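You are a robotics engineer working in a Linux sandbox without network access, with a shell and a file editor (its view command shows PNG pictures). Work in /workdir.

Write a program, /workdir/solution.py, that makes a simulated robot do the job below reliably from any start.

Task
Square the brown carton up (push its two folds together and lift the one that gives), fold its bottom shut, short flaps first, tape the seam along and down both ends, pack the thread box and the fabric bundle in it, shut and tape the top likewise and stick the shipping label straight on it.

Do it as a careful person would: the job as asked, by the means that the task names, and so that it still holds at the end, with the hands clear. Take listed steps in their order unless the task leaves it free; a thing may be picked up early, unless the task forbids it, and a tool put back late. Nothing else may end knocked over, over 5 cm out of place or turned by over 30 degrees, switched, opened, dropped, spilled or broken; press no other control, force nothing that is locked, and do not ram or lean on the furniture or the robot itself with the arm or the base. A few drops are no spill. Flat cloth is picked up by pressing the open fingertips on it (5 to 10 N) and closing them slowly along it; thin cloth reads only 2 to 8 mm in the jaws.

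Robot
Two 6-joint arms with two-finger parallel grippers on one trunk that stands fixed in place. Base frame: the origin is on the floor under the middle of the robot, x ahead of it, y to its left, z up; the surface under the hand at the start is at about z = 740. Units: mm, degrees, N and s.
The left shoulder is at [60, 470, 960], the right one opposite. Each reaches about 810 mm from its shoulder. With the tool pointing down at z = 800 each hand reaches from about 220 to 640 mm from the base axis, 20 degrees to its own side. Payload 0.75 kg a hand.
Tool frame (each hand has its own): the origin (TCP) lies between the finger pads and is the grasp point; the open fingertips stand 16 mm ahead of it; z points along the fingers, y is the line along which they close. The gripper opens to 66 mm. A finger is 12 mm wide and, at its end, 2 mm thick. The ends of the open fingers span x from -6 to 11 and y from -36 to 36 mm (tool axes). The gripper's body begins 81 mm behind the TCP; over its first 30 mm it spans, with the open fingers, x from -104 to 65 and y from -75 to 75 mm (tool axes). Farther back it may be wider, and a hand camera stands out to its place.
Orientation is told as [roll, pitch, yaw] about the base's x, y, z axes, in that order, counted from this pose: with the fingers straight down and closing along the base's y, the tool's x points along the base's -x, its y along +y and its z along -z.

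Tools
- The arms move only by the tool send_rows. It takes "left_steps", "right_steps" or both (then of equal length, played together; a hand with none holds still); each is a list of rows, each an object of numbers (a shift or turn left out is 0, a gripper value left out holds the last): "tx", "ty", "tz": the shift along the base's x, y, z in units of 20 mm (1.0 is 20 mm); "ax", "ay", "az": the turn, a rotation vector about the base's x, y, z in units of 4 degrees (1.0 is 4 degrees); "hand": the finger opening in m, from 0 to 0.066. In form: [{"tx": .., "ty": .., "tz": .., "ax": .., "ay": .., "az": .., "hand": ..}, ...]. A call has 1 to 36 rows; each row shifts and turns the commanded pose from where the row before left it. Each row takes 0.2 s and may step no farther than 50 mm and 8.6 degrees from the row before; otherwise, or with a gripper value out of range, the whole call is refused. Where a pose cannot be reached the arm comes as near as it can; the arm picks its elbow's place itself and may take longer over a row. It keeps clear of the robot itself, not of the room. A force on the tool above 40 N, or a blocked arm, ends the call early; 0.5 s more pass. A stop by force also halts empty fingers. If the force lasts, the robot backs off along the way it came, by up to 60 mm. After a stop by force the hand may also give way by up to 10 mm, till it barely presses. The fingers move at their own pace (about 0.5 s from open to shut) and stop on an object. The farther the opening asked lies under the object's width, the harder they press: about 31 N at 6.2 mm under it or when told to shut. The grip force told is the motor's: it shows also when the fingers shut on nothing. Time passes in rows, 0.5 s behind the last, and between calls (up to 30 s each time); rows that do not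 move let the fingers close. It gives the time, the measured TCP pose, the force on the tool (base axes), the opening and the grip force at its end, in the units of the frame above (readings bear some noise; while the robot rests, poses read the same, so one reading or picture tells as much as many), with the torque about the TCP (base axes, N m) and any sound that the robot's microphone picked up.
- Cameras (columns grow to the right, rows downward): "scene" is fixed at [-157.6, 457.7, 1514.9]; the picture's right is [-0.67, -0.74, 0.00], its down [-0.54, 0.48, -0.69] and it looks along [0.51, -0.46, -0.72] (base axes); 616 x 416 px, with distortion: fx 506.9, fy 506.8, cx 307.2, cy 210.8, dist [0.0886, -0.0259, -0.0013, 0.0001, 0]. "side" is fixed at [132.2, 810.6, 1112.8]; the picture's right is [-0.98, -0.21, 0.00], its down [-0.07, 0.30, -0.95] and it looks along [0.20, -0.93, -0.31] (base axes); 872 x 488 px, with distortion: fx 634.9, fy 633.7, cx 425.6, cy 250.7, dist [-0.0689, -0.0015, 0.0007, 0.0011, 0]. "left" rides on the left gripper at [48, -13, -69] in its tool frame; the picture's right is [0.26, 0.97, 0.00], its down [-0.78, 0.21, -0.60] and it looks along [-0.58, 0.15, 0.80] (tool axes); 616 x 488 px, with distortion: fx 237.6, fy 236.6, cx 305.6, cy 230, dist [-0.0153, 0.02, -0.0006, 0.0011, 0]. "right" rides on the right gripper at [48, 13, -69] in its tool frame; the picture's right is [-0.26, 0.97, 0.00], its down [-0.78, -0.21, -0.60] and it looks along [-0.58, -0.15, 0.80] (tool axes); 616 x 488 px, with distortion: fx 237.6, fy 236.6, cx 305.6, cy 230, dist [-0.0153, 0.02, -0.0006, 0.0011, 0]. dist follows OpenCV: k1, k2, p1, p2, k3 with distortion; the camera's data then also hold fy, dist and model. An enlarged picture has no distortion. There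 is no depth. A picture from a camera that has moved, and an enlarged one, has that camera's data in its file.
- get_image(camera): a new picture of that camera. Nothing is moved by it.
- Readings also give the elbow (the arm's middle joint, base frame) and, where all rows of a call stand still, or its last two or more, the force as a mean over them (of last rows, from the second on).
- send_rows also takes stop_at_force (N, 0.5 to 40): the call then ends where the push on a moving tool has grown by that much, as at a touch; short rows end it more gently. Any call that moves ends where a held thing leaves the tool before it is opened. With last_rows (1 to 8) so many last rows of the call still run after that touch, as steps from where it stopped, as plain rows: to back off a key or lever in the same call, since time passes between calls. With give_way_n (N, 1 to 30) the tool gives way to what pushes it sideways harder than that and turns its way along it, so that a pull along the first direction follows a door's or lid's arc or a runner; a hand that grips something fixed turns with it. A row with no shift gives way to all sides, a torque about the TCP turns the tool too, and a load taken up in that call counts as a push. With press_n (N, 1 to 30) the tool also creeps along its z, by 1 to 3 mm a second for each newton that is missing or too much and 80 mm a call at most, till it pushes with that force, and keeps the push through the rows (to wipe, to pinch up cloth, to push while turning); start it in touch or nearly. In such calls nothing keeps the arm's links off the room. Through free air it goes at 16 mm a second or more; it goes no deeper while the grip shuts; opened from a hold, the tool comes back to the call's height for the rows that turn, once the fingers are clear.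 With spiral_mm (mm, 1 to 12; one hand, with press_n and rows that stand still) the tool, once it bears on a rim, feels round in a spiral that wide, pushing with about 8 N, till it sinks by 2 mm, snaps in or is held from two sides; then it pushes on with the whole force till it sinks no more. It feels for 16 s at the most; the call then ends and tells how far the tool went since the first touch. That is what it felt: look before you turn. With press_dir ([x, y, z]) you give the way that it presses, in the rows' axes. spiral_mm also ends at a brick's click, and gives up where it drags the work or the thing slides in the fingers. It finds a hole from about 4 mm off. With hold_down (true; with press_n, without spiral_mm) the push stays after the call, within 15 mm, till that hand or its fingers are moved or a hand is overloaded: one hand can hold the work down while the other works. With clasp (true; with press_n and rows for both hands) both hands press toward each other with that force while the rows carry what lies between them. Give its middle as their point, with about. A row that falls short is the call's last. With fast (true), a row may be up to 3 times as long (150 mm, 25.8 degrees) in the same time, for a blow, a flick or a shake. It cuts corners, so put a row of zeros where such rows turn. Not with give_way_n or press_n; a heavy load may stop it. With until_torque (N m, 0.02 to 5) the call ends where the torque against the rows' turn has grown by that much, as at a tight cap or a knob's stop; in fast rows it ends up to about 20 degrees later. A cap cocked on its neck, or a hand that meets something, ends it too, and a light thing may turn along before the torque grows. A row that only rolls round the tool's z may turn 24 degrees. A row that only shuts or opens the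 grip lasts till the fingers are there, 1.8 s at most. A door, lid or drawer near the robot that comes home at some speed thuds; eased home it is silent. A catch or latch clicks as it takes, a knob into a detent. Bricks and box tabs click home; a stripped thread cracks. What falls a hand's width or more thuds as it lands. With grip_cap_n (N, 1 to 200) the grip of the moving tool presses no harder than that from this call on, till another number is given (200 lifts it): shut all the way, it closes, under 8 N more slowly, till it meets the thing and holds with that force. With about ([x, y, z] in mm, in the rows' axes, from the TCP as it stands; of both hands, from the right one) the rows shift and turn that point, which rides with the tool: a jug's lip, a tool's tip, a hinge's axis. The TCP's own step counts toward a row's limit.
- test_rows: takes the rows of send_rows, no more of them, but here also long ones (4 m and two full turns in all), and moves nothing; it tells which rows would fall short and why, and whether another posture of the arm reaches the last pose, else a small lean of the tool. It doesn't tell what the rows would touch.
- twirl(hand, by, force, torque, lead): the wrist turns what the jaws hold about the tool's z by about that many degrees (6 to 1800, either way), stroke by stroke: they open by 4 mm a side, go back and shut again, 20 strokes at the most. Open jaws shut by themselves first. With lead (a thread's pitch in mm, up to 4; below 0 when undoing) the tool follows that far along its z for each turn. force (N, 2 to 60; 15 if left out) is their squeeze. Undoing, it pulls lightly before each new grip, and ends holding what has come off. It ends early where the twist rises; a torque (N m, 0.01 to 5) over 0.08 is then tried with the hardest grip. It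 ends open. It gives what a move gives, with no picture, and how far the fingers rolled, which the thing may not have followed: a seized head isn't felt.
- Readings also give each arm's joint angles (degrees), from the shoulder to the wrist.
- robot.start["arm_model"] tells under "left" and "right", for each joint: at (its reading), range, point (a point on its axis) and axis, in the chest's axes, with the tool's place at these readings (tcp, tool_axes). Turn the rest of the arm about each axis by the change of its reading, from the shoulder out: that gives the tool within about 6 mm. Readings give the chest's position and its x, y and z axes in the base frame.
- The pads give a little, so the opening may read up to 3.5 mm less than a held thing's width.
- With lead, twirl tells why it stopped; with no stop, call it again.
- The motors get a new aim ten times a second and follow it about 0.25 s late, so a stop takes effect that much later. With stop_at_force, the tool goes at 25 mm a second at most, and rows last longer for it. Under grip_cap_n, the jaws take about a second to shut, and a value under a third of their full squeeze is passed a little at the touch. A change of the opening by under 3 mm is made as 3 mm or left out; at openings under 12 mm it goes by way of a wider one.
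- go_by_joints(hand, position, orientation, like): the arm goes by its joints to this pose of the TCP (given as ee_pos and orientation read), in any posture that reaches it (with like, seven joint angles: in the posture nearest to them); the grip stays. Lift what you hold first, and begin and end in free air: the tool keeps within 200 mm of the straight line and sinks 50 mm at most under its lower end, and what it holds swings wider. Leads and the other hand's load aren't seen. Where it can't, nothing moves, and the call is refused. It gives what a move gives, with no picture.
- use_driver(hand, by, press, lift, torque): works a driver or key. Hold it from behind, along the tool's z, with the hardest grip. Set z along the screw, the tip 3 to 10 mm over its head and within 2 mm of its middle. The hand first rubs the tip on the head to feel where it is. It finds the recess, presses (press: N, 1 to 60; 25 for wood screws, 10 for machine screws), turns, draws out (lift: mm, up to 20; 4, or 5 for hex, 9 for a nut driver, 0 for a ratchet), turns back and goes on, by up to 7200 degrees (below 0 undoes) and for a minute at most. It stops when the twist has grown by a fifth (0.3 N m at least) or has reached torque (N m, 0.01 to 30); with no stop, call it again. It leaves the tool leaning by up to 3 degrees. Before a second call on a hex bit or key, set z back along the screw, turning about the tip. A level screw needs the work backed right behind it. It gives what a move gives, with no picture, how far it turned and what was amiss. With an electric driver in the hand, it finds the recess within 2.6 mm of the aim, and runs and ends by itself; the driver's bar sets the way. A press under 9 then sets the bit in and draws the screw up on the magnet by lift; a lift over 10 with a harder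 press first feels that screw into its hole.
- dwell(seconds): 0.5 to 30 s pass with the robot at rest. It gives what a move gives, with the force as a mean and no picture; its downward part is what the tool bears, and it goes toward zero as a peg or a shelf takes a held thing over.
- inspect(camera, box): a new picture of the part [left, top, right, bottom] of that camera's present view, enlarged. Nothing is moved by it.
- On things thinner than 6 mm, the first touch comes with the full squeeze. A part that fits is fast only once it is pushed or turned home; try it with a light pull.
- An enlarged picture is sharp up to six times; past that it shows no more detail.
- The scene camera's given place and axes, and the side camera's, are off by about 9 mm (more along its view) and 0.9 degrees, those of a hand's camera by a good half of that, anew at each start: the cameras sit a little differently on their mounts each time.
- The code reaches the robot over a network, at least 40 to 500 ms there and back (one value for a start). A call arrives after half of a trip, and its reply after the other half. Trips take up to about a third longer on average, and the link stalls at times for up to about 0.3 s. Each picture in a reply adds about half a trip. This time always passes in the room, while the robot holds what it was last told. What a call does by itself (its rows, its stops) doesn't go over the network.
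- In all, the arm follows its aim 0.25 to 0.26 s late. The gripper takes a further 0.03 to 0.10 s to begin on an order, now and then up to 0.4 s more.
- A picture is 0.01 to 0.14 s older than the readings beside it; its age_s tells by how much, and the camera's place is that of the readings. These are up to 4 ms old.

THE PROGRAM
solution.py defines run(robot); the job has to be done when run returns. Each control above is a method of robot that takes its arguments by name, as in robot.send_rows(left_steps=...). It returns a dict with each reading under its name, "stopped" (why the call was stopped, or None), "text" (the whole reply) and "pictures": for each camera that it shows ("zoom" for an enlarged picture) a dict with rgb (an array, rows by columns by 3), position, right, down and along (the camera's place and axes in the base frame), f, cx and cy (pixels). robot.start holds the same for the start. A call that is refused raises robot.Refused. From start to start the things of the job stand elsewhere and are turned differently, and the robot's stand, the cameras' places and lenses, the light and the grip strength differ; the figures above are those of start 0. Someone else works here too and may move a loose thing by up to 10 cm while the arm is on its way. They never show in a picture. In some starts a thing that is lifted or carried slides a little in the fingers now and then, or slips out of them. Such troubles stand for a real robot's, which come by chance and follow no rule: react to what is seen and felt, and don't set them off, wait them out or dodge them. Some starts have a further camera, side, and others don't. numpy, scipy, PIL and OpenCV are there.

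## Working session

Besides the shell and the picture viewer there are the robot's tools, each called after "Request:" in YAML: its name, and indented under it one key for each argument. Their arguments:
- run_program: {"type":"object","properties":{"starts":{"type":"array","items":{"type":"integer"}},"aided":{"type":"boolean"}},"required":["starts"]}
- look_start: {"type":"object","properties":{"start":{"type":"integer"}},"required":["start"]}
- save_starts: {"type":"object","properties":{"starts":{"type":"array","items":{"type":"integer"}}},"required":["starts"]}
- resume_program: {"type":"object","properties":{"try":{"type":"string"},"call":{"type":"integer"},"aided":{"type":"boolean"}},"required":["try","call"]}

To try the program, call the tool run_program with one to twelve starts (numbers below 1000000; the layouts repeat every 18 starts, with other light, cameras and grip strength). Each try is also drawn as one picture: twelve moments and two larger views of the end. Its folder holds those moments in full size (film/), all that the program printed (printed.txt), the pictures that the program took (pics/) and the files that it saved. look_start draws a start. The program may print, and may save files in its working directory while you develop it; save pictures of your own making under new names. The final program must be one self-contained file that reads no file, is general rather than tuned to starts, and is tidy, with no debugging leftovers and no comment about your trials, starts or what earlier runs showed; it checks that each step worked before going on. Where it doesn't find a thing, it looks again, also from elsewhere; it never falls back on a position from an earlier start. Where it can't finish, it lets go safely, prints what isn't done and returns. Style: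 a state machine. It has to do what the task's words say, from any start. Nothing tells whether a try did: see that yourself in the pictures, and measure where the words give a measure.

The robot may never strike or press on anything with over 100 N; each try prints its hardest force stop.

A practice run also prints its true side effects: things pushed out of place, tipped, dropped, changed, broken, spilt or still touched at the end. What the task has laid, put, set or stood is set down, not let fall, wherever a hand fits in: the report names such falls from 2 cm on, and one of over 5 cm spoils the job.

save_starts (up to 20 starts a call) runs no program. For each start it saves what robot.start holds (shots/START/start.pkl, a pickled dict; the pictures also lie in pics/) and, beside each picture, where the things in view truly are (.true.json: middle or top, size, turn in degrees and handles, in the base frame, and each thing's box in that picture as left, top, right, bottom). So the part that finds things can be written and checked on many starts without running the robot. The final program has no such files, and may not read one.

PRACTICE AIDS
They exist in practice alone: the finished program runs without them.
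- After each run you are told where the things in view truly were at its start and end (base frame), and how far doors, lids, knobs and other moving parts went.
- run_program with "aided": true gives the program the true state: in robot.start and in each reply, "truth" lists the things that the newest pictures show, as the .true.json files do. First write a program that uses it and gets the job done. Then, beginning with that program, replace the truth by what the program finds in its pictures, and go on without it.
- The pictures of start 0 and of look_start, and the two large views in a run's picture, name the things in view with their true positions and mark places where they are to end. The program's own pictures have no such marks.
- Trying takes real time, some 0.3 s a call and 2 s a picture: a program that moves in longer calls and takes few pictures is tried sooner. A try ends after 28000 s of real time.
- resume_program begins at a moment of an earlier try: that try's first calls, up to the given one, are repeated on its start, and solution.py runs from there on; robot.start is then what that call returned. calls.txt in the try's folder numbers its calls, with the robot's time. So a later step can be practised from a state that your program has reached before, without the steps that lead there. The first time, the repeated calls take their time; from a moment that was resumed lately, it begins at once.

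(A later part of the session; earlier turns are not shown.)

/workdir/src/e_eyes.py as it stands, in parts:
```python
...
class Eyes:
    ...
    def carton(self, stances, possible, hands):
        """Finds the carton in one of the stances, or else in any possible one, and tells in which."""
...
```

Request:
run_program:
  starts: [17,19,21,23,24,25]
  aided: true

```text
start 17: the program ran to its end; ended at 1129 s after 562 calls; force stops 0; side effects: none; picture: runs/082_start17/film.png
truly, at the start (base frame, mm): brown carton middle [445.0, 10.0, 742.0], turned -90.0 degrees; thread box middle [356.0, 289.0, 762.0], turned 165.0 degrees; brown carton inside top [400.0, 10.0, 818.0], turned -90.0 degrees; fabric bundle middle [565.0, -490.0, 759.0], turned 2.0 degrees; shipping label middle [585.0, 275.0, 815.0], turned -90.0 degrees; brown carton back bottom flap middle [356.0, -140.0, 751.0], turned to 0.0 degrees (shut 90.0, open 0.0); brown carton left bottom flap middle [360.0, 40.0, 748.0], turned to 0.0 degrees (shut 90.0, open 0.0); brown carton right bottom flap middle [360.0, -170.0, 744.0], turned to -0.0 degrees (shut 90.0, open 0.0); brown carton front bottom flap middle [356.0, 10.0, 742.0], turned to 0.0 degrees (shut 90.0, open 0.0); brown carton left wall middle [445.0, 40.0, 748.0], turned to 2.0 degrees (shut 90.0, open 0.0); brown carton back wall middle [445.0, -140.0, 751.0], turned to 178.0 degrees (shut 90.0, open 0.0); brown carton right wall middle [445.0, -170.0, 744.0], turned to 2.0 degrees (shut 90.0, open 0.0); brown carton left top flap middle [530.0, 40.0, 748.0], turned to 0.0 degrees (shut 90.0, open 0.0); brown carton front top flap middle [534.0, 10.0, 742.0], turned to 0.0 degrees (shut 90.0, open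 0.0); brown carton back top flap middle [534.0, -140.0, 751.0], turned to 0.0 degrees (shut 90.0, open 0.0); label feeder middle [611.0, 275.0, 777.0], turned -90.0 degrees
truly, at the end (base frame, mm): brown carton middle [362.0, -69.0, 792.0], turned 159.0 degrees; thread box middle [372.0, -40.0, 769.0], turned 161.0 degrees; brown carton inside top [389.0, 3.0, 748.0], turned 159.0 degrees; fabric bundle middle [401.0, 39.0, 766.0], turned -21.0 degrees; shipping label middle [407.0, 26.0, 845.0], turned -111.0 degrees; brown carton right top flap middle [327.0, 26.0, 839.0], turned to 89.9 degrees (shut 90.0, open 0.0); brown carton front top flap middle [375.0, -33.0, 843.0], turned to 90.1 degrees (shut 90.0, open 0.0); brown carton back top flap middle [407.0, 37.0, 843.0], turned to 90.2 degrees (shut 90.0, open 0.0); brown carton right wall middle [292.0, 41.0, 792.0], turned to 91.6 degrees (shut 90.0, open 0.0); brown carton left top flap middle [456.0, -22.0, 839.0], turned to 89.9 degrees (shut 90.0, open 0.0); brown carton back wall middle [421.0, 73.0, 792.0], turned to 88.4 degrees (shut 90.0, open 0.0); brown carton right bottom flap middle [327.0, 26.0, 745.0], turned to 89.7 degrees (shut 90.0, open 0.0); brown carton left wall middle [491.0, -37.0, 792.0], turned to 91.6 degrees (shut 90.0, open 0.0); brown carton front bottom flap middle [375.0, -33.0, 742.0], turned to 90.0 degrees (shut 90.0, open 0.0); brown carton back bottom flap middle [407.0, 37.0, 742.0], turned to 90.0 degrees (shut 90.0, open 0.0); brown carton left bottom flap middle [456.0, -22.0, 745.0], turned to 89.7 degrees (shut 90.0, open 0.0)
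truly, parts that move: brown carton back bottom flap turns from 90 (shut) to 0 (open) degrees: 0 at the start, -48.7 to 90.4 on the way, 90 at the end; brown carton left bottom flap turns from 90 (shut) to 0 (open) degrees: 0 at the start, -17 to 136.2 on the way, 89.7 at the end; brown carton right bottom flap turns from 90 (shut) to 0 (open) degrees: -0 at the start, -19 to 135.8 on the way, 89.7 at the end; brown carton front bottom flap turns from 90 (shut) to 0 (open) degrees: 0 at the start, -72.3 to 90.3 on the way, 90 at the end; brown carton left wall turns from 90 (shut) to 0 (open) degrees: 2 at the start, 2 to 135 on the way, 91.6 at the end; brown carton back wall turns from 90 (shut) to 0 (open) degrees: 178 at the start, 45 to 178 on the way, 88.4 at the end; brown carton right wall turns from 90 (shut) to 0 (open) degrees: 2 at the start, 2 to 135 on the way, 91.6 at the end; brown carton left top flap turns from 90 (shut) to 0 (open) degrees: 0 at the start, 0 to 120.6 on the way, 89.9 at the end

start 19: the program ran to its end; ended at 1009 s after 582 calls; force stops 0; side effects: none; picture: runs/082_start19/film.png
truly, at the start (base frame, mm): brown carton middle [485.0, -9.0, 742.0], turned -106.0 degrees; thread box middle [454.0, 324.0, 762.0], turned 162.0 degrees; brown carton inside top [442.0, 4.0, 818.0], turned -106.0 degrees; fabric bundle middle [552.0, -442.0, 759.0], turned -10.0 degrees; shipping label middle [647.0, 343.0, 815.0], turned -94.0 degrees; brown carton back bottom flap middle [357.0, -127.0, 751.0], turned to 0.0 degrees (shut 90.0, open 0.0); brown carton right bottom flap middle [353.0, -157.0, 744.0], turned to -0.0 degrees (shut 90.0, open 0.0); brown carton back wall middle [443.0, -153.0, 751.0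], turned to 178.0 degrees (shut 90.0, open 0.0); brown carton front bottom flap middle [400.0, 16.0, 742.0], turned to 0.0 degrees (shut 90.0, open 0.0); brown carton left bottom flap middle [412.0, 44.0, 748.0], turned to 0.0 degrees (shut 90.0, open 0.0); brown carton left wall middle [494.0, 20.0, 748.0], turned to 2.0 degrees (shut 90.0, open 0.0); brown carton back top flap middle [528.0, -178.0, 751.0], turned to 0.0 degrees (shut 90.0, open 0.0); brown carton front top flap middle [570.0, -34.0, 742.0], turned to 0.0 degrees (shut 90.0, open 0.0); brown carton left top flap middle [575.0, -4.0, 748.0], turned to 0.0 degrees (shut 90.0, open 0.0); red tape gun middle [596.0, -310.0, 769.0], turned 0.0 degrees
truly, at the end (base frame, mm): brown carton middle [378.0, -75.0, 792.0], turned 155.0 degrees; thread box middle [392.0, -47.0, 769.0], turned 156.0 degrees; brown carton inside top [410.0, -6.0, 748.0], turned 155.0 degrees; fabric bundle middle [425.0, 36.0, 766.0], turned -25.0 degrees; shipping label middle [427.0, 15.0, 846.0], turned -112.0 degrees; brown carton right top flap middle [349.0, 21.0, 839.0], turned to 89.9 degrees (shut 90.0, open 0.0); brown carton front top flap middle [394.0, -41.0, 843.0], turned to 90.2 degrees (shut 90.0, open 0.0); brown carton back top flap middle [430.0, 28.0, 843.0], turned to 90.2 degrees (shut 90.0, open 0.0); brown carton right wall middle [315.0, 38.0, 792.0], turned to 91.6 degrees (shut 90.0, open 0.0); brown carton left top flap middle [475.0, -34.0, 839.0], turned to 89.9 degrees (shut 90.0, open 0.0); brown carton back wall middle [446.0, 62.0, 792.0], turned to 88.4 degrees (shut 90.0, open 0.0); brown carton right bottom flap middle [349.0, 21.0, 745.0], turned to 89.7 degrees (shut 90.0, open 0.0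); brown carton front bottom flap middle [394.0, -41.0, 742.0], turned to 90.0 degrees (shut 90.0, open 0.0); brown carton left wall middle [509.0, -51.0, 792.0], turned to 91.6 degrees (shut 90.0, open 0.0); brown carton back bottom flap middle [430.0, 28.0, 742.0], turned to 90.0 degrees (shut 90.0, open 0.0); brown carton left bottom flap middle [475.0, -34.0, 745.0], turned to 89.7 degrees (shut 90.0, open 0.0)
truly, parts that move: brown carton back bottom flap turns from 90 (shut) to 0 (open) degrees: 0 at the start, -49.6 to 90.3 on the way, 90 at the end; brown carton right bottom flap turns from 90 (shut) to 0 (open) degrees: -0 at the start, -20 to 132.5 on the way, 89.7 at the end; brown carton back wall turns from 90 (shut) to 0 (open) degrees: 178 at the start, 45 to 178 on the way, 88.4 at the end; brown carton front bottom flap turns from 90 (shut) to 0 (open) degrees: 0 at the start, -71.2 to 90.3 on the way, 90 at the end; brown carton left bottom flap turns from 90 (shut) to 0 (open) degrees: 0 at the start, -18.8 to 132.2 on the way, 89.7 at the end; brown carton left wall turns from 90 (shut) to 0 (open) degrees: 2 at the start, 2 to 135 on the way, 91.6 at the end; brown carton back top flap turns from 90 (shut) to 0 (open) degrees: 0 at the start, -48.9 to 90.3 on the way, 90.2 at the end; brown carton front top flap turns from 90 (shut) to 0 (open) degrees: 0 at the start, -70.4 to 90.3 on the way, 90.2 at the end

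start 21: the program ran to its end; ended at 1151 s after 596 calls; force stops 2, the hardest at 48 N; side effects: mo label is still touched; picture: runs/082_start21/film.png
truly, at the start (base frame, mm): brown carton middle [362.0, -12.0, 742.0], turned -86.0 degrees; thread box middle [416.0, 289.0, 762.0], turned -97.0 degrees; brown carton inside top [318.0, -15.0, 818.0], turned -86.0 degrees; fabric bundle middle [650.0, -484.0, 759.0], turned 5.0 degrees; shipping label middle [605.0, 284.0, 815.0], turned -114.0 degrees; brown carton back wall middle [372.0, -162.0, 751.0], turned to 178.0 degrees (shut 90.0, open 0.0); brown carton back bottom flap middle [283.0, -167.0, 751.0], turned to 0.0 degrees (shut 90.0, open 0.0); brown carton right wall middle [373.0, -192.0, 744.0], turned to 2.0 degrees (shut 90.0, open 0.0); brown carton right bottom flap middle [289.0, -197.0, 744.0], turned to -0.0 degrees (shut 90.0, open 0.0); brown carton back top flap middle [460.0, -156.0, 751.0], turned to 0.0 degrees (shut 90.0, open 0.0); brown carton front bottom flap middle [273.0, -18.0, 742.0], turned to 0.0 degrees (shut 90.0, open 0.0); brown carton left wall middle [360.0, 18.0, 748.0], turned to 2.0 degrees (shut 90.0, open 0.0); brown carton right top flap middle [458.0, -186.0, 744.0], turned to -0.0 degrees (shut 90.0, open 0.0); brown carton left bottom flap middle [275.0, 13.0, 748.0], turned to 0.0 degrees (shut 90.0, open 0.0); brown carton front top flap middle [451.0, -6.0, 742.0], turned to 0.0 degrees (shut 90.0, open 0.0); brown carton left top flap middle [445.0, 23.0, 748.0], turned to 0.0 degrees (shut 90.0, open 0.0)
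truly, at the end (base frame, mm): brown carton middle [394.0, -111.0, 792.0], turned 161.0 degrees; thread box middle [406.0, -82.0, 769.0], turned -15.0 degrees; brown carton inside top [418.0, -38.0, 748.0], turned 161.0 degrees; fabric bundle middle [434.0, 3.0, 766.0], turned -19.0 degrees; shipping label middle [283.0, 22.0, 1110.0], turned -38.0 degrees; brown carton right top flap middle [355.0, -18.0, 839.0], turned to 90.0 degrees (shut 90.0, open 0.0); brown carton front top flap middle [406.0, -75.0, 843.0], turned to 90.1 degrees (shut 90.0, open 0.0); brown carton back top flap middle [435.0, -3.0, 843.0], turned to 90.3 degrees (shut 90.0, open 0.0); brown carton right wall middle [319.0, -5.0, 792.0], turned to 91.7 degrees (shut 90.0, open 0.0); brown carton left top flap middle [486.0, -60.0, 839.0], turned to 90.0 degrees (shut 90.0, open 0.0); brown carton back wall middle [447.0, 33.0, 792.0], turned to 88.3 degrees (shut 90.0, open 0.0); brown carton right bottom flap middle [355.0, -18.0, 745.0], turned to 89.7 degrees (shut 90.0, open 0.0)
truly, parts that move: brown carton back wall turns from 90 (shut) to 0 (open) degrees: 178 at the start, 45 to 178 on the way, 88.3 at the end; brown carton back bottom flap turns from 90 (shut) to 0 (open) degrees: 0 at the start, -49.6 to 90.3 on the way, 90 at the end; brown carton right wall turns from 90 (shut) to 0 (open) degrees: 2 at the start, 2 to 135 on the way, 91.7 at the end; brown carton right bottom flap turns from 90 (shut) to 0 (open) degrees: -0 at the start, -17.6 to 134.6 on the way, 89.7 at the end; brown carton back top flap turns from 90 (shut) to 0 (open) degrees: 0 at the start, -47.8 to 90.3 on the way, 90.3 at the end; brown carton front bottom flap turns from 90 (shut) to 0 (open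) degrees: 0 at the start, -70.7 to 90.3 on the way, 90 at the end; brown carton left wall turns from 90 (shut) to 0 (open) degrees: 2 at the start, 2 to 135 on the way, 91.7 at the end; brown carton right top flap turns from 90 (shut) to 0 (open) degrees: -0 at the start, -0 to 122.6 on the way, 90 at the end

start 23: the program ran to its end; ended at 1231 s after 636 calls; force stops 1, the hardest at 40 N; side effects: none; picture: runs/082_start23/film.png
truly, at the start (base frame, mm): brown carton middle [397.0, 39.0, 742.0], turned -74.0 degrees; thread box middle [403.0, 295.0, 762.0], turned -28.0 degrees; brown carton inside top [354.0, 27.0, 818.0], turned -74.0 degrees; fabric bundle middle [568.0, -511.0, 759.0], turned -1.0 degrees; shipping label middle [677.0, 245.0, 815.0], turned -60.0 degrees; brown carton back bottom flap middle [352.0, -129.0, 751.0], turned to 0.0 degrees (shut 90.0, open 0.0); brown carton right bottom flap middle [363.0, -157.0, 744.0], turned to -0.0 degrees (shut 90.0, open 0.0); brown carton back wall middle [437.0, -106.0, 751.0], turned to 178.0 degrees (shut 90.0, open 0.0); brown carton right wall middle [445.0, -135.0, 744.0], turned to 2.0 degrees (shut 90.0, open 0.0); brown carton left wall middle [389.0, 68.0, 748.0], turned to 2.0 degrees (shut 90.0, open 0.0); brown carton left bottom flap middle [307.0, 45.0, 748.0], turned to 0.0 degrees (shut 90.0, open 0.0); brown carton front bottom flap middle [311.0, 15.0, 742.0], turned to 0.0 degrees (shut 90.0, open 0.0); brown carton back top flap middle [523.0, -82.0, 751.0], turned to 0.0 degrees (shut 90.0, open 0.0); brown carton left top flap middle [470.0, 91.0, 748.0], turned to 0.0 degrees (shut 90.0, open 0.0); brown carton right top flap middle [527.0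, -112.0, 744.0], turned to -0.0 degrees (shut 90.0, open 0.0); red tape gun middle [453.0, -343.0, 769.0], turned 15.0 degrees
truly, at the end (base frame, mm): thread box middle [324.0, -53.0, 769.0], turned -17.0 degrees; brown carton inside top [374.0, -20.0, 748.0], turned 164.0 degrees; fabric bundle middle [353.0, 33.0, 766.0], turned -19.0 degrees; shipping label middle [392.0, 2.0, 847.0], turned -110.0 degrees; brown carton back top flap middle [389.0, 16.0, 843.0], turned to 90.3 degrees (shut 90.0, open 0.0); brown carton front top flap middle [363.0, -57.0, 843.0], turned to 90.2 degrees (shut 90.0, open 0.0); brown carton left top flap middle [442.0, -38.0, 839.0], turned to 90.0 degrees (shut 90.0, open 0.0); brown carton right top flap middle [310.0, -2.0, 839.0], turned to 90.0 degrees (shut 90.0, open 0.0); brown carton back wall middle [400.0, 53.0, 792.0], turned to 88.4 degrees (shut 90.0, open 0.0); brown carton left wall middle [479.0, -50.0, 792.0], turned to 91.6 degrees (shut 90.0, open 0.0); brown carton right wall middle [274.0, 9.0, 792.0], turned to 91.6 degrees (shut 90.0, open 0.0); brown carton back bottom flap middle [389.0, 16.0, 742.0], turned to 90.0 degrees (shut 90.0, open 0.0); brown carton left bottom flap middle [442.0, -38.0, 745.0], turned to 89.7 degrees (shut 90.0, open 0.0); brown carton front bottom flap middle [363.0, -57.0, 742.0], turned to 90.0 degrees (shut 90.0, open 0.0); brown carton right bottom flap middle [310.0, -2.0, 745.0], turned to 89.7 degrees (shut 90.0, open 0.0); leaflet middle [765.0, -111.0, 873.0], turned -95.0 degrees
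truly, parts that move: brown carton back bottom flap turns from 90 (shut) to 0 (open) degrees: 0 at the start, -48.2 to 90.3 on the way, 90 at the end; brown carton right bottom flap turns from 90 (shut) to 0 (open) degrees: -0 at the start, -16.7 to 139.8 on the way, 89.7 at the end; brown carton back wall turns from 90 (shut) to 0 (open) degrees: 178 at the start, 45 to 178 on the way, 88.4 at the end; brown carton right wall turns from 90 (shut) to 0 (open) degrees: 2 at the start, 2 to 135 on the way, 91.6 at the end; brown carton left wall turns from 90 (shut) to 0 (open) degrees: 2 at the start, 2 to 135 on the way, 91.6 at the end; brown carton left bottom flap turns from 90 (shut) to 0 (open) degrees: 0 at the start, -17.3 to 130.4 on the way, 89.7 at the end; brown carton front bottom flap turns from 90 (shut) to 0 (open) degrees: 0 at the start, -70.8 to 90.3 on the way, 90 at the end; brown carton back top flap turns from 90 (shut) to 0 (open) degrees: 0 at the start, -49.7 to 90.3 on the way, 90.3 at the end

start 24: the program ran to its end; ended at 1204 s after 613 calls; force stops 0; side effects: none; picture: runs/082_start24/film.png
truly, at the start (base frame, mm): brown carton middle [474.0, 30.0, 742.0], turned -80.0 degrees; thread box middle [564.0, 232.0, 762.0], turned -7.0 degrees; brown carton inside top [430.0, 22.0, 818.0], turned -80.0 degrees; fabric bundle middle [538.0, -492.0, 759.0], turned 11.0 degrees; shipping label middle [690.0, 297.0, 815.0], turned -93.0 degrees; brown carton back bottom flap middle [413.0, -134.0, 751.0], turned to 0.0 degrees (shut 90.0, open 0.0); brown carton right bottom flap middle [422.0, -162.0, 744.0], turned to -0.0 degrees (shut 90.0, open 0.0); brown carton left bottom flap middle [385.0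, 44.0, 748.0], turned to 0.0 degrees (shut 90.0, open 0.0); brown carton back wall middle [501.0, -118.0, 751.0], turned to 178.0 degrees (shut 90.0, open 0.0); brown carton right wall middle [506.0, -148.0, 744.0], turned to 2.0 degrees (shut 90.0, open 0.0); brown carton front bottom flap middle [387.0, 14.0, 742.0], turned to 0.0 degrees (shut 90.0, open 0.0); brown carton left wall middle [469.0, 59.0, 748.0], turned to 2.0 degrees (shut 90.0, open 0.0); brown carton back top flap middle [588.0, -102.0, 751.0], turned to 0.0 degrees (shut 90.0, open 0.0); brown carton right top flap middle [590.0, -132.0, 744.0], turned to -0.0 degrees (shut 90.0, open 0.0); brown carton left top flap middle [553.0, 74.0, 748.0], turned to 0.0 degrees (shut 90.0, open 0.0); brown carton front top flap middle [562.0, 45.0, 742.0], turned to 0.0 degrees (shut 90.0, open 0.0)
truly, at the end (base frame, mm): brown carton middle [398.0, -108.0, 792.0], turned 161.0 degrees; thread box middle [408.0, -78.0, 769.0], turned -17.0 degrees; brown carton inside top [423.0, -36.0, 748.0], turned 161.0 degrees; fabric bundle middle [434.0, 7.0, 766.0], turned -20.0 degrees; shipping label middle [690.0, 297.0, 815.0], turned -93.0 degrees; brown carton back top flap middle [440.0, -1.0, 843.0], turned to 90.3 degrees (shut 90.0, open 0.0); brown carton back wall middle [453.0, 35.0, 792.0], turned to 88.3 degrees (shut 90.0, open 0.0); red tape gun middle [563.0, -384.0, 769.0], turned -4.0 degrees; brown carton left top flap middle [490.0, -58.0, 839.0], turned to 90.0 degrees (shut 90.0, open 0.0); brown carton right top flap middle [360.0, -15.0, 839.0], turned to 90.0 degrees (shut 90.0, open 0.0); brown carton front top flap middle [410.0, -72.0, 843.0], turned to 90.2 degrees (shut 90.0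, open 0.0); brown carton back bottom flap middle [440.0, -1.0, 742.0], turned to 90.0 degrees (shut 90.0, open 0.0); brown carton left wall middle [526.0, -72.0, 792.0], turned to 91.7 degrees (shut 90.0, open 0.0); brown carton right wall middle [324.0, -1.0, 792.0], turned to 91.7 degrees (shut 90.0, open 0.0); long border strip middle [515.0, -570.0, 750.0], turned -1.0 degrees; brown carton left bottom flap middle [490.0, -58.0, 745.0], turned to 89.7 degrees (shut 90.0, open 0.0)
truly, parts that move: brown carton back bottom flap turns from 90 (shut) to 0 (open) degrees: 0 at the start, -49.2 to 90.3 on the way, 90 at the end; brown carton right bottom flap turns from 90 (shut) to 0 (open) degrees: -0 at the start, -18.3 to 129.6 on the way, 89.7 at the end; brown carton left bottom flap turns from 90 (shut) to 0 (open) degrees: 0 at the start, -19.4 to 136 on the way, 89.7 at the end; brown carton back wall turns from 90 (shut) to 0 (open) degrees: 178 at the start, 45 to 178 on the way, 88.3 at the end; brown carton right wall turns from 90 (shut) to 0 (open) degrees: 2 at the start, 2 to 135 on the way, 91.7 at the end; brown carton front bottom flap turns from 90 (shut) to 0 (open) degrees: 0 at the start, -70.9 to 90.3 on the way, 90.1 at the end; brown carton left wall turns from 90 (shut) to 0 (open) degrees: 2 at the start, 2 to 135 on the way, 91.7 at the end; brown carton back top flap turns from 90 (shut) to 0 (open) degrees: 0 at the start, -49.8 to 90.3 on the way, 90.3 at the end

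start 25: the program ran to its end; ended at 1212 s after 590 calls; force stops 1, the hardest at 40 N; side effects: none; picture: runs/082_start25/film.png
truly, at the start (base frame, mm): brown carton middle [472.0, 78.0, 742.0], turned -89.0 degrees; thread box middle [398.0, 299.0, 762.0], turned -66.0 degrees; brown carton inside top [427.0, 77.0, 818.0], turned -89.0 degrees; fabric bundle middle [520.0, -457.0, 759.0], turned -173.0 degrees; shipping label middle [639.0, 310.0, 815.0], turned -102.0 degrees; brown carton left bottom flap middle [386.0, 106.0, 748.0], turned to 0.0 degrees (shut 90.0, open 0.0); brown carton front bottom flap middle [383.0, 76.0, 742.0], turned to 0.0 degrees (shut 90.0, open 0.0); brown carton left wall middle [471.0, 108.0, 748.0], turned to 2.0 degrees (shut 90.0, open 0.0); brown carton left top flap middle [556.0, 109.0, 748.0], turned to 0.0 degrees (shut 90.0, open 0.0); brown carton front top flap middle [561.0, 79.0, 742.0], turned to 0.0 degrees (shut 90.0, open 0.0); brown carton back bottom flap middle [386.0, -74.0, 751.0], turned to 0.0 degrees (shut 90.0, open 0.0); brown carton right bottom flap middle [390.0, -104.0, 744.0], turned to -0.0 degrees (shut 90.0, open 0.0); brown carton back wall middle [474.0, -72.0, 751.0], turned to 178.0 degrees (shut 90.0, open 0.0); label feeder middle [664.0, 305.0, 777.0], turned -102.0 degrees; brown carton right wall middle [475.0, -103.0, 744.0], turned to 2.0 degrees (shut 90.0, open 0.0); brown carton back top flap middle [563.0, -71.0, 751.0], turned to 0.0 degrees (shut 90.0, open 0.0)
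truly, at the end (base frame, mm): brown carton middle [379.0, -64.0, 792.0], turned 158.0 degrees; thread box middle [388.0, -36.0, 769.0], turned -21.0 degrees; brown carton inside top [408.0, 7.0, 748.0], turned 158.0 degrees; fabric bundle middle [421.0, 45.0, 766.0], turned 158.0 degrees; shipping label middle [428.0, 29.0, 846.0], turned -108.0 degrees; brown carton front top flap middle [393.0, -29.0, 843.0], turned to 90.2 degrees (shut 90.0, open 0.0); brown carton left top flap middle [474.0, -18.0, 839.0], turned to 89.9 degrees (shut 90.0, open 0.0); brown carton back top flap middle [426.0, 42.0, 843.0], turned to 90.2 degrees (shut 90.0, open 0.0); brown carton left wall middle [509.0, -33.0, 792.0], turned to 91.6 degrees (shut 90.0, open 0.0); brown carton right top flap middle [346.0, 31.0, 839.0], turned to 89.9 degrees (shut 90.0, open 0.0); brown carton left bottom flap middle [474.0, -18.0, 745.0], turned to 89.7 degrees (shut 90.0, open 0.0); brown carton front bottom flap middle [393.0, -29.0, 742.0], turned to 90.0 degrees (shut 90.0, open 0.0); brown carton back wall middle [440.0, 77.0, 792.0], turned to 88.4 degrees (shut 90.0, open 0.0); brown carton right wall middle [311.0, 46.0, 792.0], turned to 91.6 degrees (shut 90.0, open 0.0); brown carton back bottom flap middle [426.0, 42.0, 742.0], turned to 90.0 degrees (shut 90.0, open 0.0); brown carton right bottom flap middle [346.0, 31.0, 745.0], turned to 89.7 degrees (shut 90.0, open 0.0)
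truly, parts that move: brown carton left bottom flap turns from 90 (shut) to 0 (open) degrees: 0 at the start, -18.1 to 134.4 on the way, 89.7 at the end; brown carton front bottom flap turns from 90 (shut) to 0 (open) degrees: 0 at the start, -71.3 to 90.3 on the way, 90 at the end; brown carton left wall turns from 90 (shut) to 0 (open) degrees: 2 at the start, 2 to 135 on the way, 91.6 at the end; brown carton left top flap turns from 90 (shut) to 0 (open) degrees: 0 at the start, 0 to 120.1 on the way, 89.9 at the end; brown carton front top flap turns from 90 (shut) to 0 (open) degrees: 0 at the start, -71 to 90.3 on the way, 90.2 at the end; brown carton back bottom flap turns from 90 (shut) to 0 (open) degrees: 0 at the start, -49.5 to 90.3 on the way, 90 at the end; brown carton right bottom flap turns from 90 (shut) to 0 (open) degrees: -0 at the start, -17.5 to 135.3 on the way, 89.7 at the end; brown carton back wall turns from 90 (shut) to 0 (open) degrees: 178 at the start, 45 to 178 on the way, 88.4 at the end
```

```bash
cd /workdir
for s in 17 19 21 23 24 25; do echo "--- $s"; grep -v '^  [a-zA-Z0-9]' runs/082_start$s/log.txt | grep -v '^   L\|^      T\|^   (no\|heard\|look_at_carton #' | sed 's/== //; s/ # [0-9]* t / /' | tr '\n' ';' | cut -c1-1900; echo; done
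```

```text
--- 17
place_flat 10;snap_open 34;square_up 80;stand_tube 126;place_carton 156;fold_short_flaps 193;fold_long_flaps 228;hand_over 277;take_gun 284;line_up_gun 312;tape_far_half 326;tape_near_half 352;leave_seam 391;return_gun 398;turn_over 426;stand_on_bottom 460;place_carton 489;pack 524;pack 572;fold_short_flaps 623;fold_long_flaps 656;hand_over 708;take_gun 715;line_up_gun 740;tape_far_half 756;tape_near_half 783;tape_near_half: the tape did not stick to the near end;leave_seam 819;return_gun 829;hold_shut 856;hand_over 872;take_gun 879;line_up_gun 907;tape_far_half 924;tape_near_half 953;leave_seam 992;return_gun 999;take_label 1023;lay_label 1054;wipe_label 1093;Done.;RETURNED;

--- 19
place_flat 8;snap_open 31;place_flat 79;snap_open 99;snap_open 142;square_up 188;stand_tube 231;place_carton 259;fold_short_flaps 294;fold_long_flaps 327;hand_over 375;take_gun 381;line_up_gun 412;tape_far_half 425;tape_near_half 448;leave_seam 483;return_gun 489;turn_over 515;stand_on_bottom 546;place_carton 574;pack 607;pack 647;fold_short_flaps 695;fold_long_flaps 725;hand_over 774;take_gun 780;line_up_gun 806;tape_far_half 821;tape_near_half 849;leave_seam 882;return_gun 888;take_label 913;lay_label 939;wipe_label 976;Done.;RETURNED;

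--- 21
place_flat 13;snap_open 36;snap_open 89;square_up 136;stand_tube 185;place_carton 218;fold_short_flaps 258;fold_long_flaps 293;hand_over 346;take_gun 352;line_up_gun 380;tape_far_half 398;tape_near_half 425;leave_seam 470;return_gun 477;turn_over 504;stand_on_bottom 537;place_carton 569;pack 602;pack 648;fold_short_flaps 706;fold_short_flaps 738;fold_long_flaps 771;hand_over 821;take_gun 829;line_up_gun 857;tape_far_half 872;tape_near_half 902;leave_seam 941;return_gun 949;take_label 974;lay_label 1008;  !! 509 ['left hand ourow 6 (row 6: joint 4 at its end (1 is at the shoulder); short by 20.0 mm and 1.'];lay_label: could not carry the label;start_over 1018;take_label 1035;take_label: the label is not to be seen;start_over 1060;take_label 1071;take_label: the label is not to be seen;start_over 1095;take_label 1104;take_label: the label is not to be seen;start_over 1131;  !! 591 ['stopped in row 5 (left hand): the force on the tool passed its limit at 40 N (the readings'];  !! 592 ['left hand ourow 1 (row 1: the arm is stretched; short by 17.0 mm and 2.0 degrees)'];  !! 594 ['stopped in row 3 (right hand): the force on the tool passed its limit at 48 N (the reading'];take_label 1150;STOPPED;

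--- 23
place_flat 13;snap_open 37;place_flat 92;snap_open 116;place_flat 167;snap_open 191;square_up 237;stand_tube 287;place_carton 316;fold_short_flaps 354;fold_long_flaps 391;hand_over 445;take_gun 453;  !! 258 ['stopped in row 7 (right hand): the held thing left the tool; the commanded pose is now the'];take_gun: a thing slipped out of the fingers;lift_gun 479;start_over 479;hold_shut 494;hand_over 509;take_gun 515;line_up_gun 541;tape_far_half 556;tape_near_half 584;leave_seam 625;return_gun 632;turn_over 658;stand_on_bottom 692;place_carton 725;pack 757;pack 800;fold_short_flaps 855;fold_long_flaps 889;  !! 471 ['stopped in row 6 (right hand): the force on the tool passed its limit at 40 N (the reading'];fold_long_flaps: the right hand is caught;start_over 916;place_carton 932;fold_long_flaps 968;hand_over 1018;take_gun 1025;line_up_gun 1052;tape_far_half 1064;tape_near_half 1095;leave_seam 1134;return_gun 1142;take_label 1169;lay_label 1197;STOPPED;

--- 24
place_flat 13;snap_open 36;snap_open 86;place_flat 141;snap_open 166;square_up 221;stand_tube 269;place_carton 302;fold_short_flaps 339;fold_long_flaps 374;hand_over 425;take_gun 433;line_up_gun 464;tape_far_half 477;tape_near_half 508;leave_seam 549;return_gun 556;turn_over 584;stand_on_bottom 618;place_carton 649;pack 684;pack 732;fold_short_flaps 778;fold_short_flaps 808;fold_long_flaps 839;hand_over 889;take_gun 896;line_up_gun 922;tape_far_half 942;tape_near_half 972;tape_near_half: the tape did not stick to the near end;leave_seam 1006;return_gun 1016;hold_shut 1044;hand_over 1060;take_gun 1067;line_up_gun 1093;tape_far_half 1109;tape_near_half 1134;tape_near_half: the tape did not stick to the near end;leave_seam 1172;return_gun 1182;STOPPED;

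--- 25
place_flat 10;snap_open 33;square_up 82;stand_tube 132;place_carton 161;fold_short_flaps 201;fold_long_flaps 239;hand_over 290;take_gun 297;line_up_gun 327;tape_far_half 342;tape_near_half 370;leave_seam 411;return_gun 418;turn_over 446;stand_on_bottom 480;place_carton 513;pack 550;pack 596;  !! 296 ['stopped in row 1 (right hand): the force on the tool passed its limit at 40 N (the reading'];pack: missed the fabric bundle;put_back 622;start_over 622;pack 636;fold_short_flaps 685;fold_long_flaps 720;hand_over 770;take_gun 779;line_up_gun 811;tape_far_half 825;tape_near_half 856;tape_near_half: the tape did not stick to the near end;leave_seam 893;return_gun 902;hold_shut 930;hand_over 947;take_gun 957;line_up_gun 987;tape_far_half 1000;tape_near_half 1031;leave_seam 1072;return_gun 1079;take_label 1107;lay_label 1136;wipe_label 1180;STOPPED;
```

View /workdir/runs/082_start19/film.png

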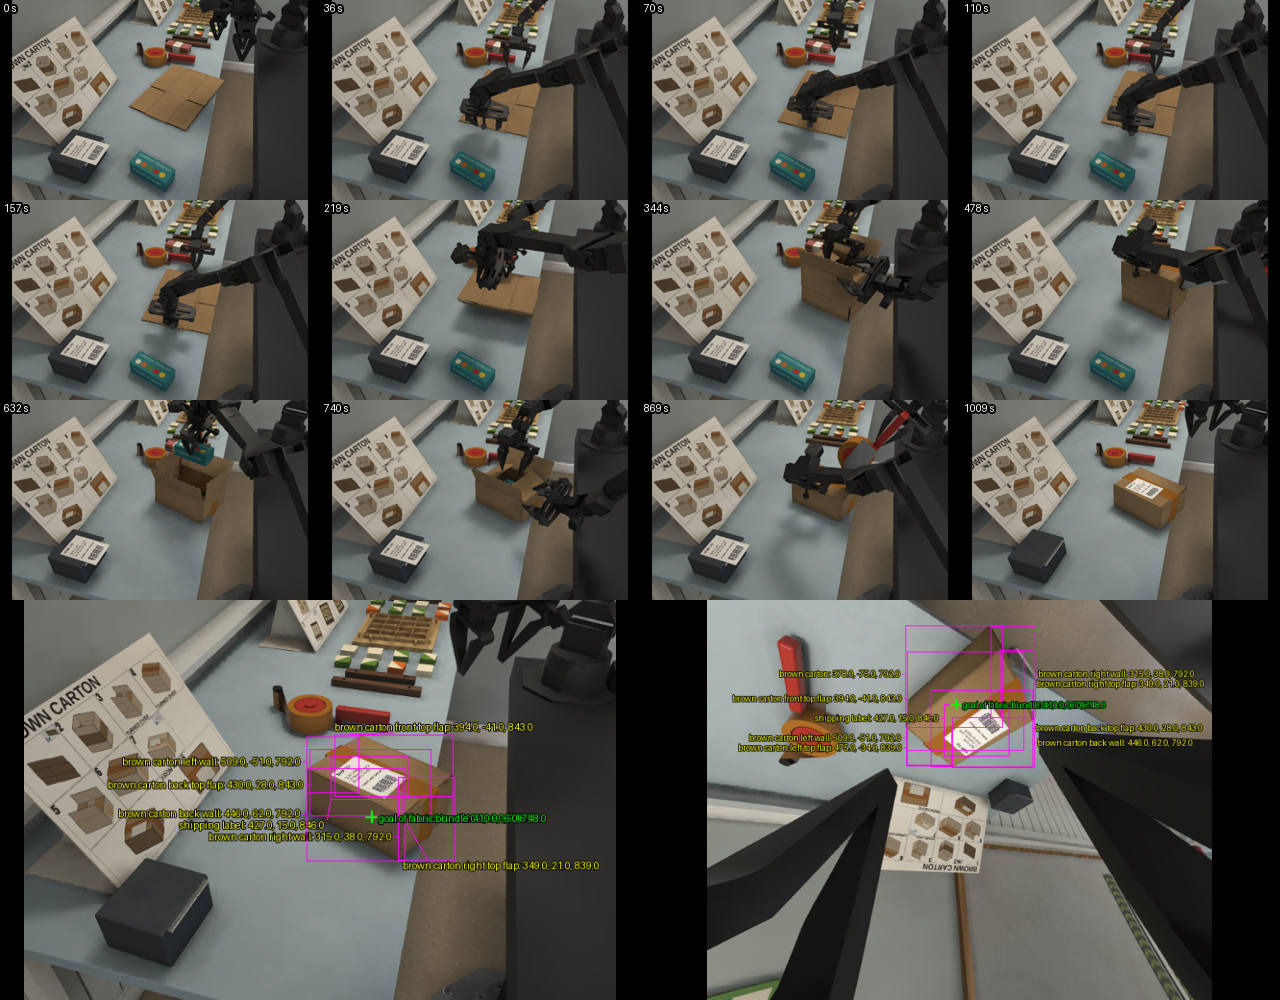

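```bash
cd /workdir; for s in 17 19 21 23 24 25; do echo "--- $s"; grep  '^  \(ready\|far top\|on top\|mid\|off\|round\|edge\|wall\|cut\)#' runs/082_start$s/log.txt | sed 's/ Fl.*| T/ T/; s/#[0-9]*//; s/ box [0-9-]* [0-9-]* [0-9]*//; s/psi //; s/side /s/; s/lag /l/; s/ rip//g' | tr '\n' ';' | sed 's/;  ready/\n ready/g; s/  / /g'; echo; done | cut -c1-520
```

```text
--- 17
 ready l-1 0 1 T 133 -7 -43 -10 s-2 -23; far top l12 -2 -1 T 122 -9 -7 -14 s-3 -24; on top l2 3 1 T 88 -12 11 -14 s-3 -23; mid l1 0 1 T 8 -9 11 -13 s-3 -23; off l-2 -2 4 T -94 -11 10 -26 s-5 -23; round l-1 2 0 T -134 -2 -15 -68 s-2 -23; edge l-8 3 -2 T -121 -2 -11 -69 s-3 -23; wall l-10 0 -4 T -121 3 -49 -67 s-2 -23; cut l-9 -3 3 T -127 2 -50 -29 s-1 -23
 ready l0 0 -1 T 135 -3 -44 -11 s-2 -17 snap; far top l14 0 0 T 119 -4 -11 -14 s-2 -17; on top l2 3 0 T 91 -4 10 -16 s-2 -17; mid l1 1 0 T 8 -3 11 -15 s-3 -17; off l15 4 8 T -126 -7 1 -20 s-4 -17; round l1 -1 -1 T -136 4 -15 -68 s-3 -17; edge l-9 5 -2 T -119 0 -11 -69 s-4 -17; wall l-14 1 1 T -120 4 -58 -67 s-4 -17 snap
 ready l2 -1 2 T 128 -3 -45 -10 s-1 -16 snap snap; far top l12 -2 -3 T 121 -6 -7 -15 s-2 -16; on top l0 0 0 T 87 -5 11 -14 s-2 -16; mid l2 0 0 T 9 -3 11 -14 s-3 -16; off l14 7 10 T -131 -10 -1 -19 s-4 -17; round l0 -1 1 T -135 9 -15 -69 s-2 -17; edge l-9 3 -3 T -120 7 -9 -70 s-2 -17; wall l-12 1 -1 T -119 8 -49 -69 s-3 -17; cut l-8 -3 6 T -128 8 -54 -29 s-2 -17;
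--- 19
 ready l-1 0 0 T 132 0 -43 -11 s1 -22; far top l10 -1 2 T 120 -2 -12 -14 s1 -22; on top l0 3 1 T 92 -1 10 -16 s1 -22; mid l3 0 0 T 8 -2 10 -15 s0 -22; off l-3 -1 2 T -91 -4 10 -28 s-1 -22; round l2 -1 -1 T -127 2 -9 -68 s2 -22; edge l-3 4 -1 T -120 2 -12 -67 s2 -22; wall l-5 0 -2 T -120 5 -48 -66 s2 -22; cut l-7 -2 3 T -128 6 -52 -28 s3 -22
 ready l2 1 -3 T 131 1 -39 -11 s-2 -19 snap; far top l11 0 3 T 120 0 -12 -14 s-3 -19; on top l-1 3 1 T 95 1 10 -17 s-1 -19; mid l5 -1 0 T 3 -1 10 -16 s-1 -19; off l14 6 7 T -120 -8 1 -21 s-2 -19; round l0 -1 0 T -132 0 -16 -68 s-2 -19; edge l-5 3 1 T -120 -2 -15 -69 s-2 -19; wall l-7 0 -2 T -121 1 -48 -69 s-2 -19; cut l-8 -5 2 T -124 4 -54 -48 s-2 -19 snap;
--- 21
 ready l-2 0 3 T 134 -3 -45 -11 s-1 -23; far top l11 -2 1 T 121 -4 -9 -14 s-2 -23; on top l0 3 1 T 91 -4 10 -15 s-2 -23; mid l0 0 0 T 9 -6 11 -14 s-2 -23; off l-2 1 2 T -94 -12 10 -27 s-3 -23; round l3 2 -2 T -130 -7 -8 -67 s-1 -23; edge l-4 3 -3 T -122 -6 -12 -66 s-1 -23; wall l-7 -1 1 T -121 0 -55 -65 s-1 -23; cut l-6 -5 7 T -132 1 -57 -27 s0 -23
 ready l-1 -2 -6 T 136 3 -39 -11 s0 -19 snap; far top l13 -3 -2 T 120 1 -9 -14 s-1 -19; on top l1 3 0 T 91 -2 10 -14 s-1 -19; mid l1 -1 0 T 8 -1 11 -14 s-1 -19; off l12 8 20 T -122 -10 -12 -20 s-4 -19; round l0 2 1 T -140 -7 -21 -64 s-4 -19; edge l-13 2 -6 T -121 -3 -12 -66 s-4 -19; wall l-12 0 0 T -120 -1 -51 -67 s-4 -19; cut l-8 -5 8 T -130 1 -59 -45 s-3 -19 snap;
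--- 23
 ready l-2 0 -1 T 133 -3 -41 -10 s-0 -19; far top l6 0 -1 T 122 -4 -9 -13 s-0 -19; on top l1 3 1 T 93 -5 10 -14 s-1 -19; mid l-2 1 0 T 18 -4 11 -14 s-2 -19; off l-1 -1 -1 T -97 0 10 -24 s-2 -19; round l2 -2 2 T -121 9 -10 -69 s1 -19; edge l2 2 1 T -122 8 -18 -66 s2 -19; wall l0 0 -2 T -120 9 -51 -65 s1 -19; cut l-3 -4 2 T -130 14 -53 -26 s3 -19
 ready l2 0 -6 T 131 1 -37 -11 s0 -19 snap thud; far top l10 1 1 T 121 0 -12 -14 s-1 -19; on top l1 5 1 T 91 -3 10 -16 s-1 -19; mid l1 -1 0 T 9 1 10 -15 s0 -19; off l-1 0 -1 T -102 -1 10 -25 s-0 -18; round l0 0 2 T -122 7 -9 -69 s2 -18; edge l1 3 -1 T -122 6 -12 -67 s2 -18; wall l-1 -1 1 T -122 10 -51 -67 s3 -18; cut l-7 -1 5 T -121 9 -57 -47 s2 -18 snap;
--- 24
 ready l-1 1 0 T 131 -1 -43 -10 s1 -22; far top l9 0 1 T 122 -1 -11 -14 s1 -22; on top l3 0 1 T 89 1 10 -13 s0 -22; mid l-8 0 0 T 16 -2 10 -12 s-1 -22; off l-4 -1 -2 T -97 -4 10 -23 s-2 -22; round l1 -1 -1 T -121 1 -11 -68 s-0 -22; edge l-1 4 1 T -121 3 -21 -65 s2 -22; wall l-2 1 -1 T -121 5 -55 -64 s2 -22; cut l-4 -5 4 T -131 11 -55 -26 s3 -22
 ready l-1 -1 -6 T 134 5 -37 -10 s1 -21 snap; far top l9 -1 0 T 120 0 -11 -12 s-1 -21; on top l2 3 0 T 92 1 10 -15 s0 -21; mid l-2 0 0 T 16 3 10 -14 s0 -21; off l-3 0 1 T -91 0 10 -27 s-1 -21; round l4 -1 0 T -121 7 -17 -67 s2 -21; edge l2 1 1 T -122 13 -26 -64 s4 -21; wall l0 2 2 T -122 13 -61 -65 s3 -20 snap
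 ready l-1 0 2 T 133 -3 -49 -10 s-1 -19 snap snap; far top l13 -1 -2 T 121 4 -10 -14 s1 -19; on top l1 1 0 T 89 3 10 -14 s1 -19; mid l2 -1 -1 T 16 -1 11 -14 s1 -19; off l17 6 20 T -125 -13 -13 -20 s-3 -19; round l1 -2 -1 T -140 -6 -20 -65 s-1 -19; edge l-11 3 -6 T -120 -9 -13 -66 s-2 -19; wall l-12 2 2 T -122 -5 -58 -66 s-2 -19;
--- 25
 ready l-2 0 0 T 132 -6 -42 -10 s0 -22; far top l7 1 -2 T 121 -8 -7 -13 s-0 -23; on top l1 2 1 T 94 -10 10 -14 s-1 -23; mid l-3 -1 0 T 15 -4 11 -14 s-1 -23; off l-3 -1 0 T -96 -7 10 -24 s-1 -23; round l0 1 1 T -121 -3 -10 -69 s-0 -23; edge l2 0 0 T -121 1 -14 -67 s1 -23; wall l0 -1 -1 T -121 3 -51 -66 s1 -23; cut l-3 -3 3 T -130 2 -53 -26 s1 -23
 ready l4 0 -4 T 133 -3 -41 -10 s-1 -17 snap; far top l11 0 2 T 120 -3 -14 -12 s-3 -17; on top l0 2 0 T 95 -3 10 -15 s-1 -17; mid l2 0 0 T 10 -1 11 -14 s-2 -17; off l14 6 6 T -119 -9 2 -20 s-3 -17; round l-1 0 -2 T -128 2 -14 -67 s-2 -17; edge l-3 1 1 T -121 1 -17 -67 s-2 -17; wall l-7 0 0 T -121 1 -55 -66 s-2 -17 snap
 ready l4 2 2 T 122 -2 -46 -10 s0 -17 snap snap; far top l6 -1 1 T 121 -1 -12 -15 s-1 -17; on top l2 2 0 T 86 -2 10 -14 s1 -17; mid l-3 1 0 T 16 -1 11 -14 s-0 -17; off l13 4 7 T -125 -8 1 -20 s-2 -17; round l0 -2 0 T -133 -4 -12 -68 s-3 -17; edge l-11 3 -6 T -120 -5 -10 -67 s-3 -17; wall l-12 0 0 T -120 2 -52 -67 s-3 -17; cut l-9 -9 6 T -132 5 -60 -45 s-2 -17 snap;
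```

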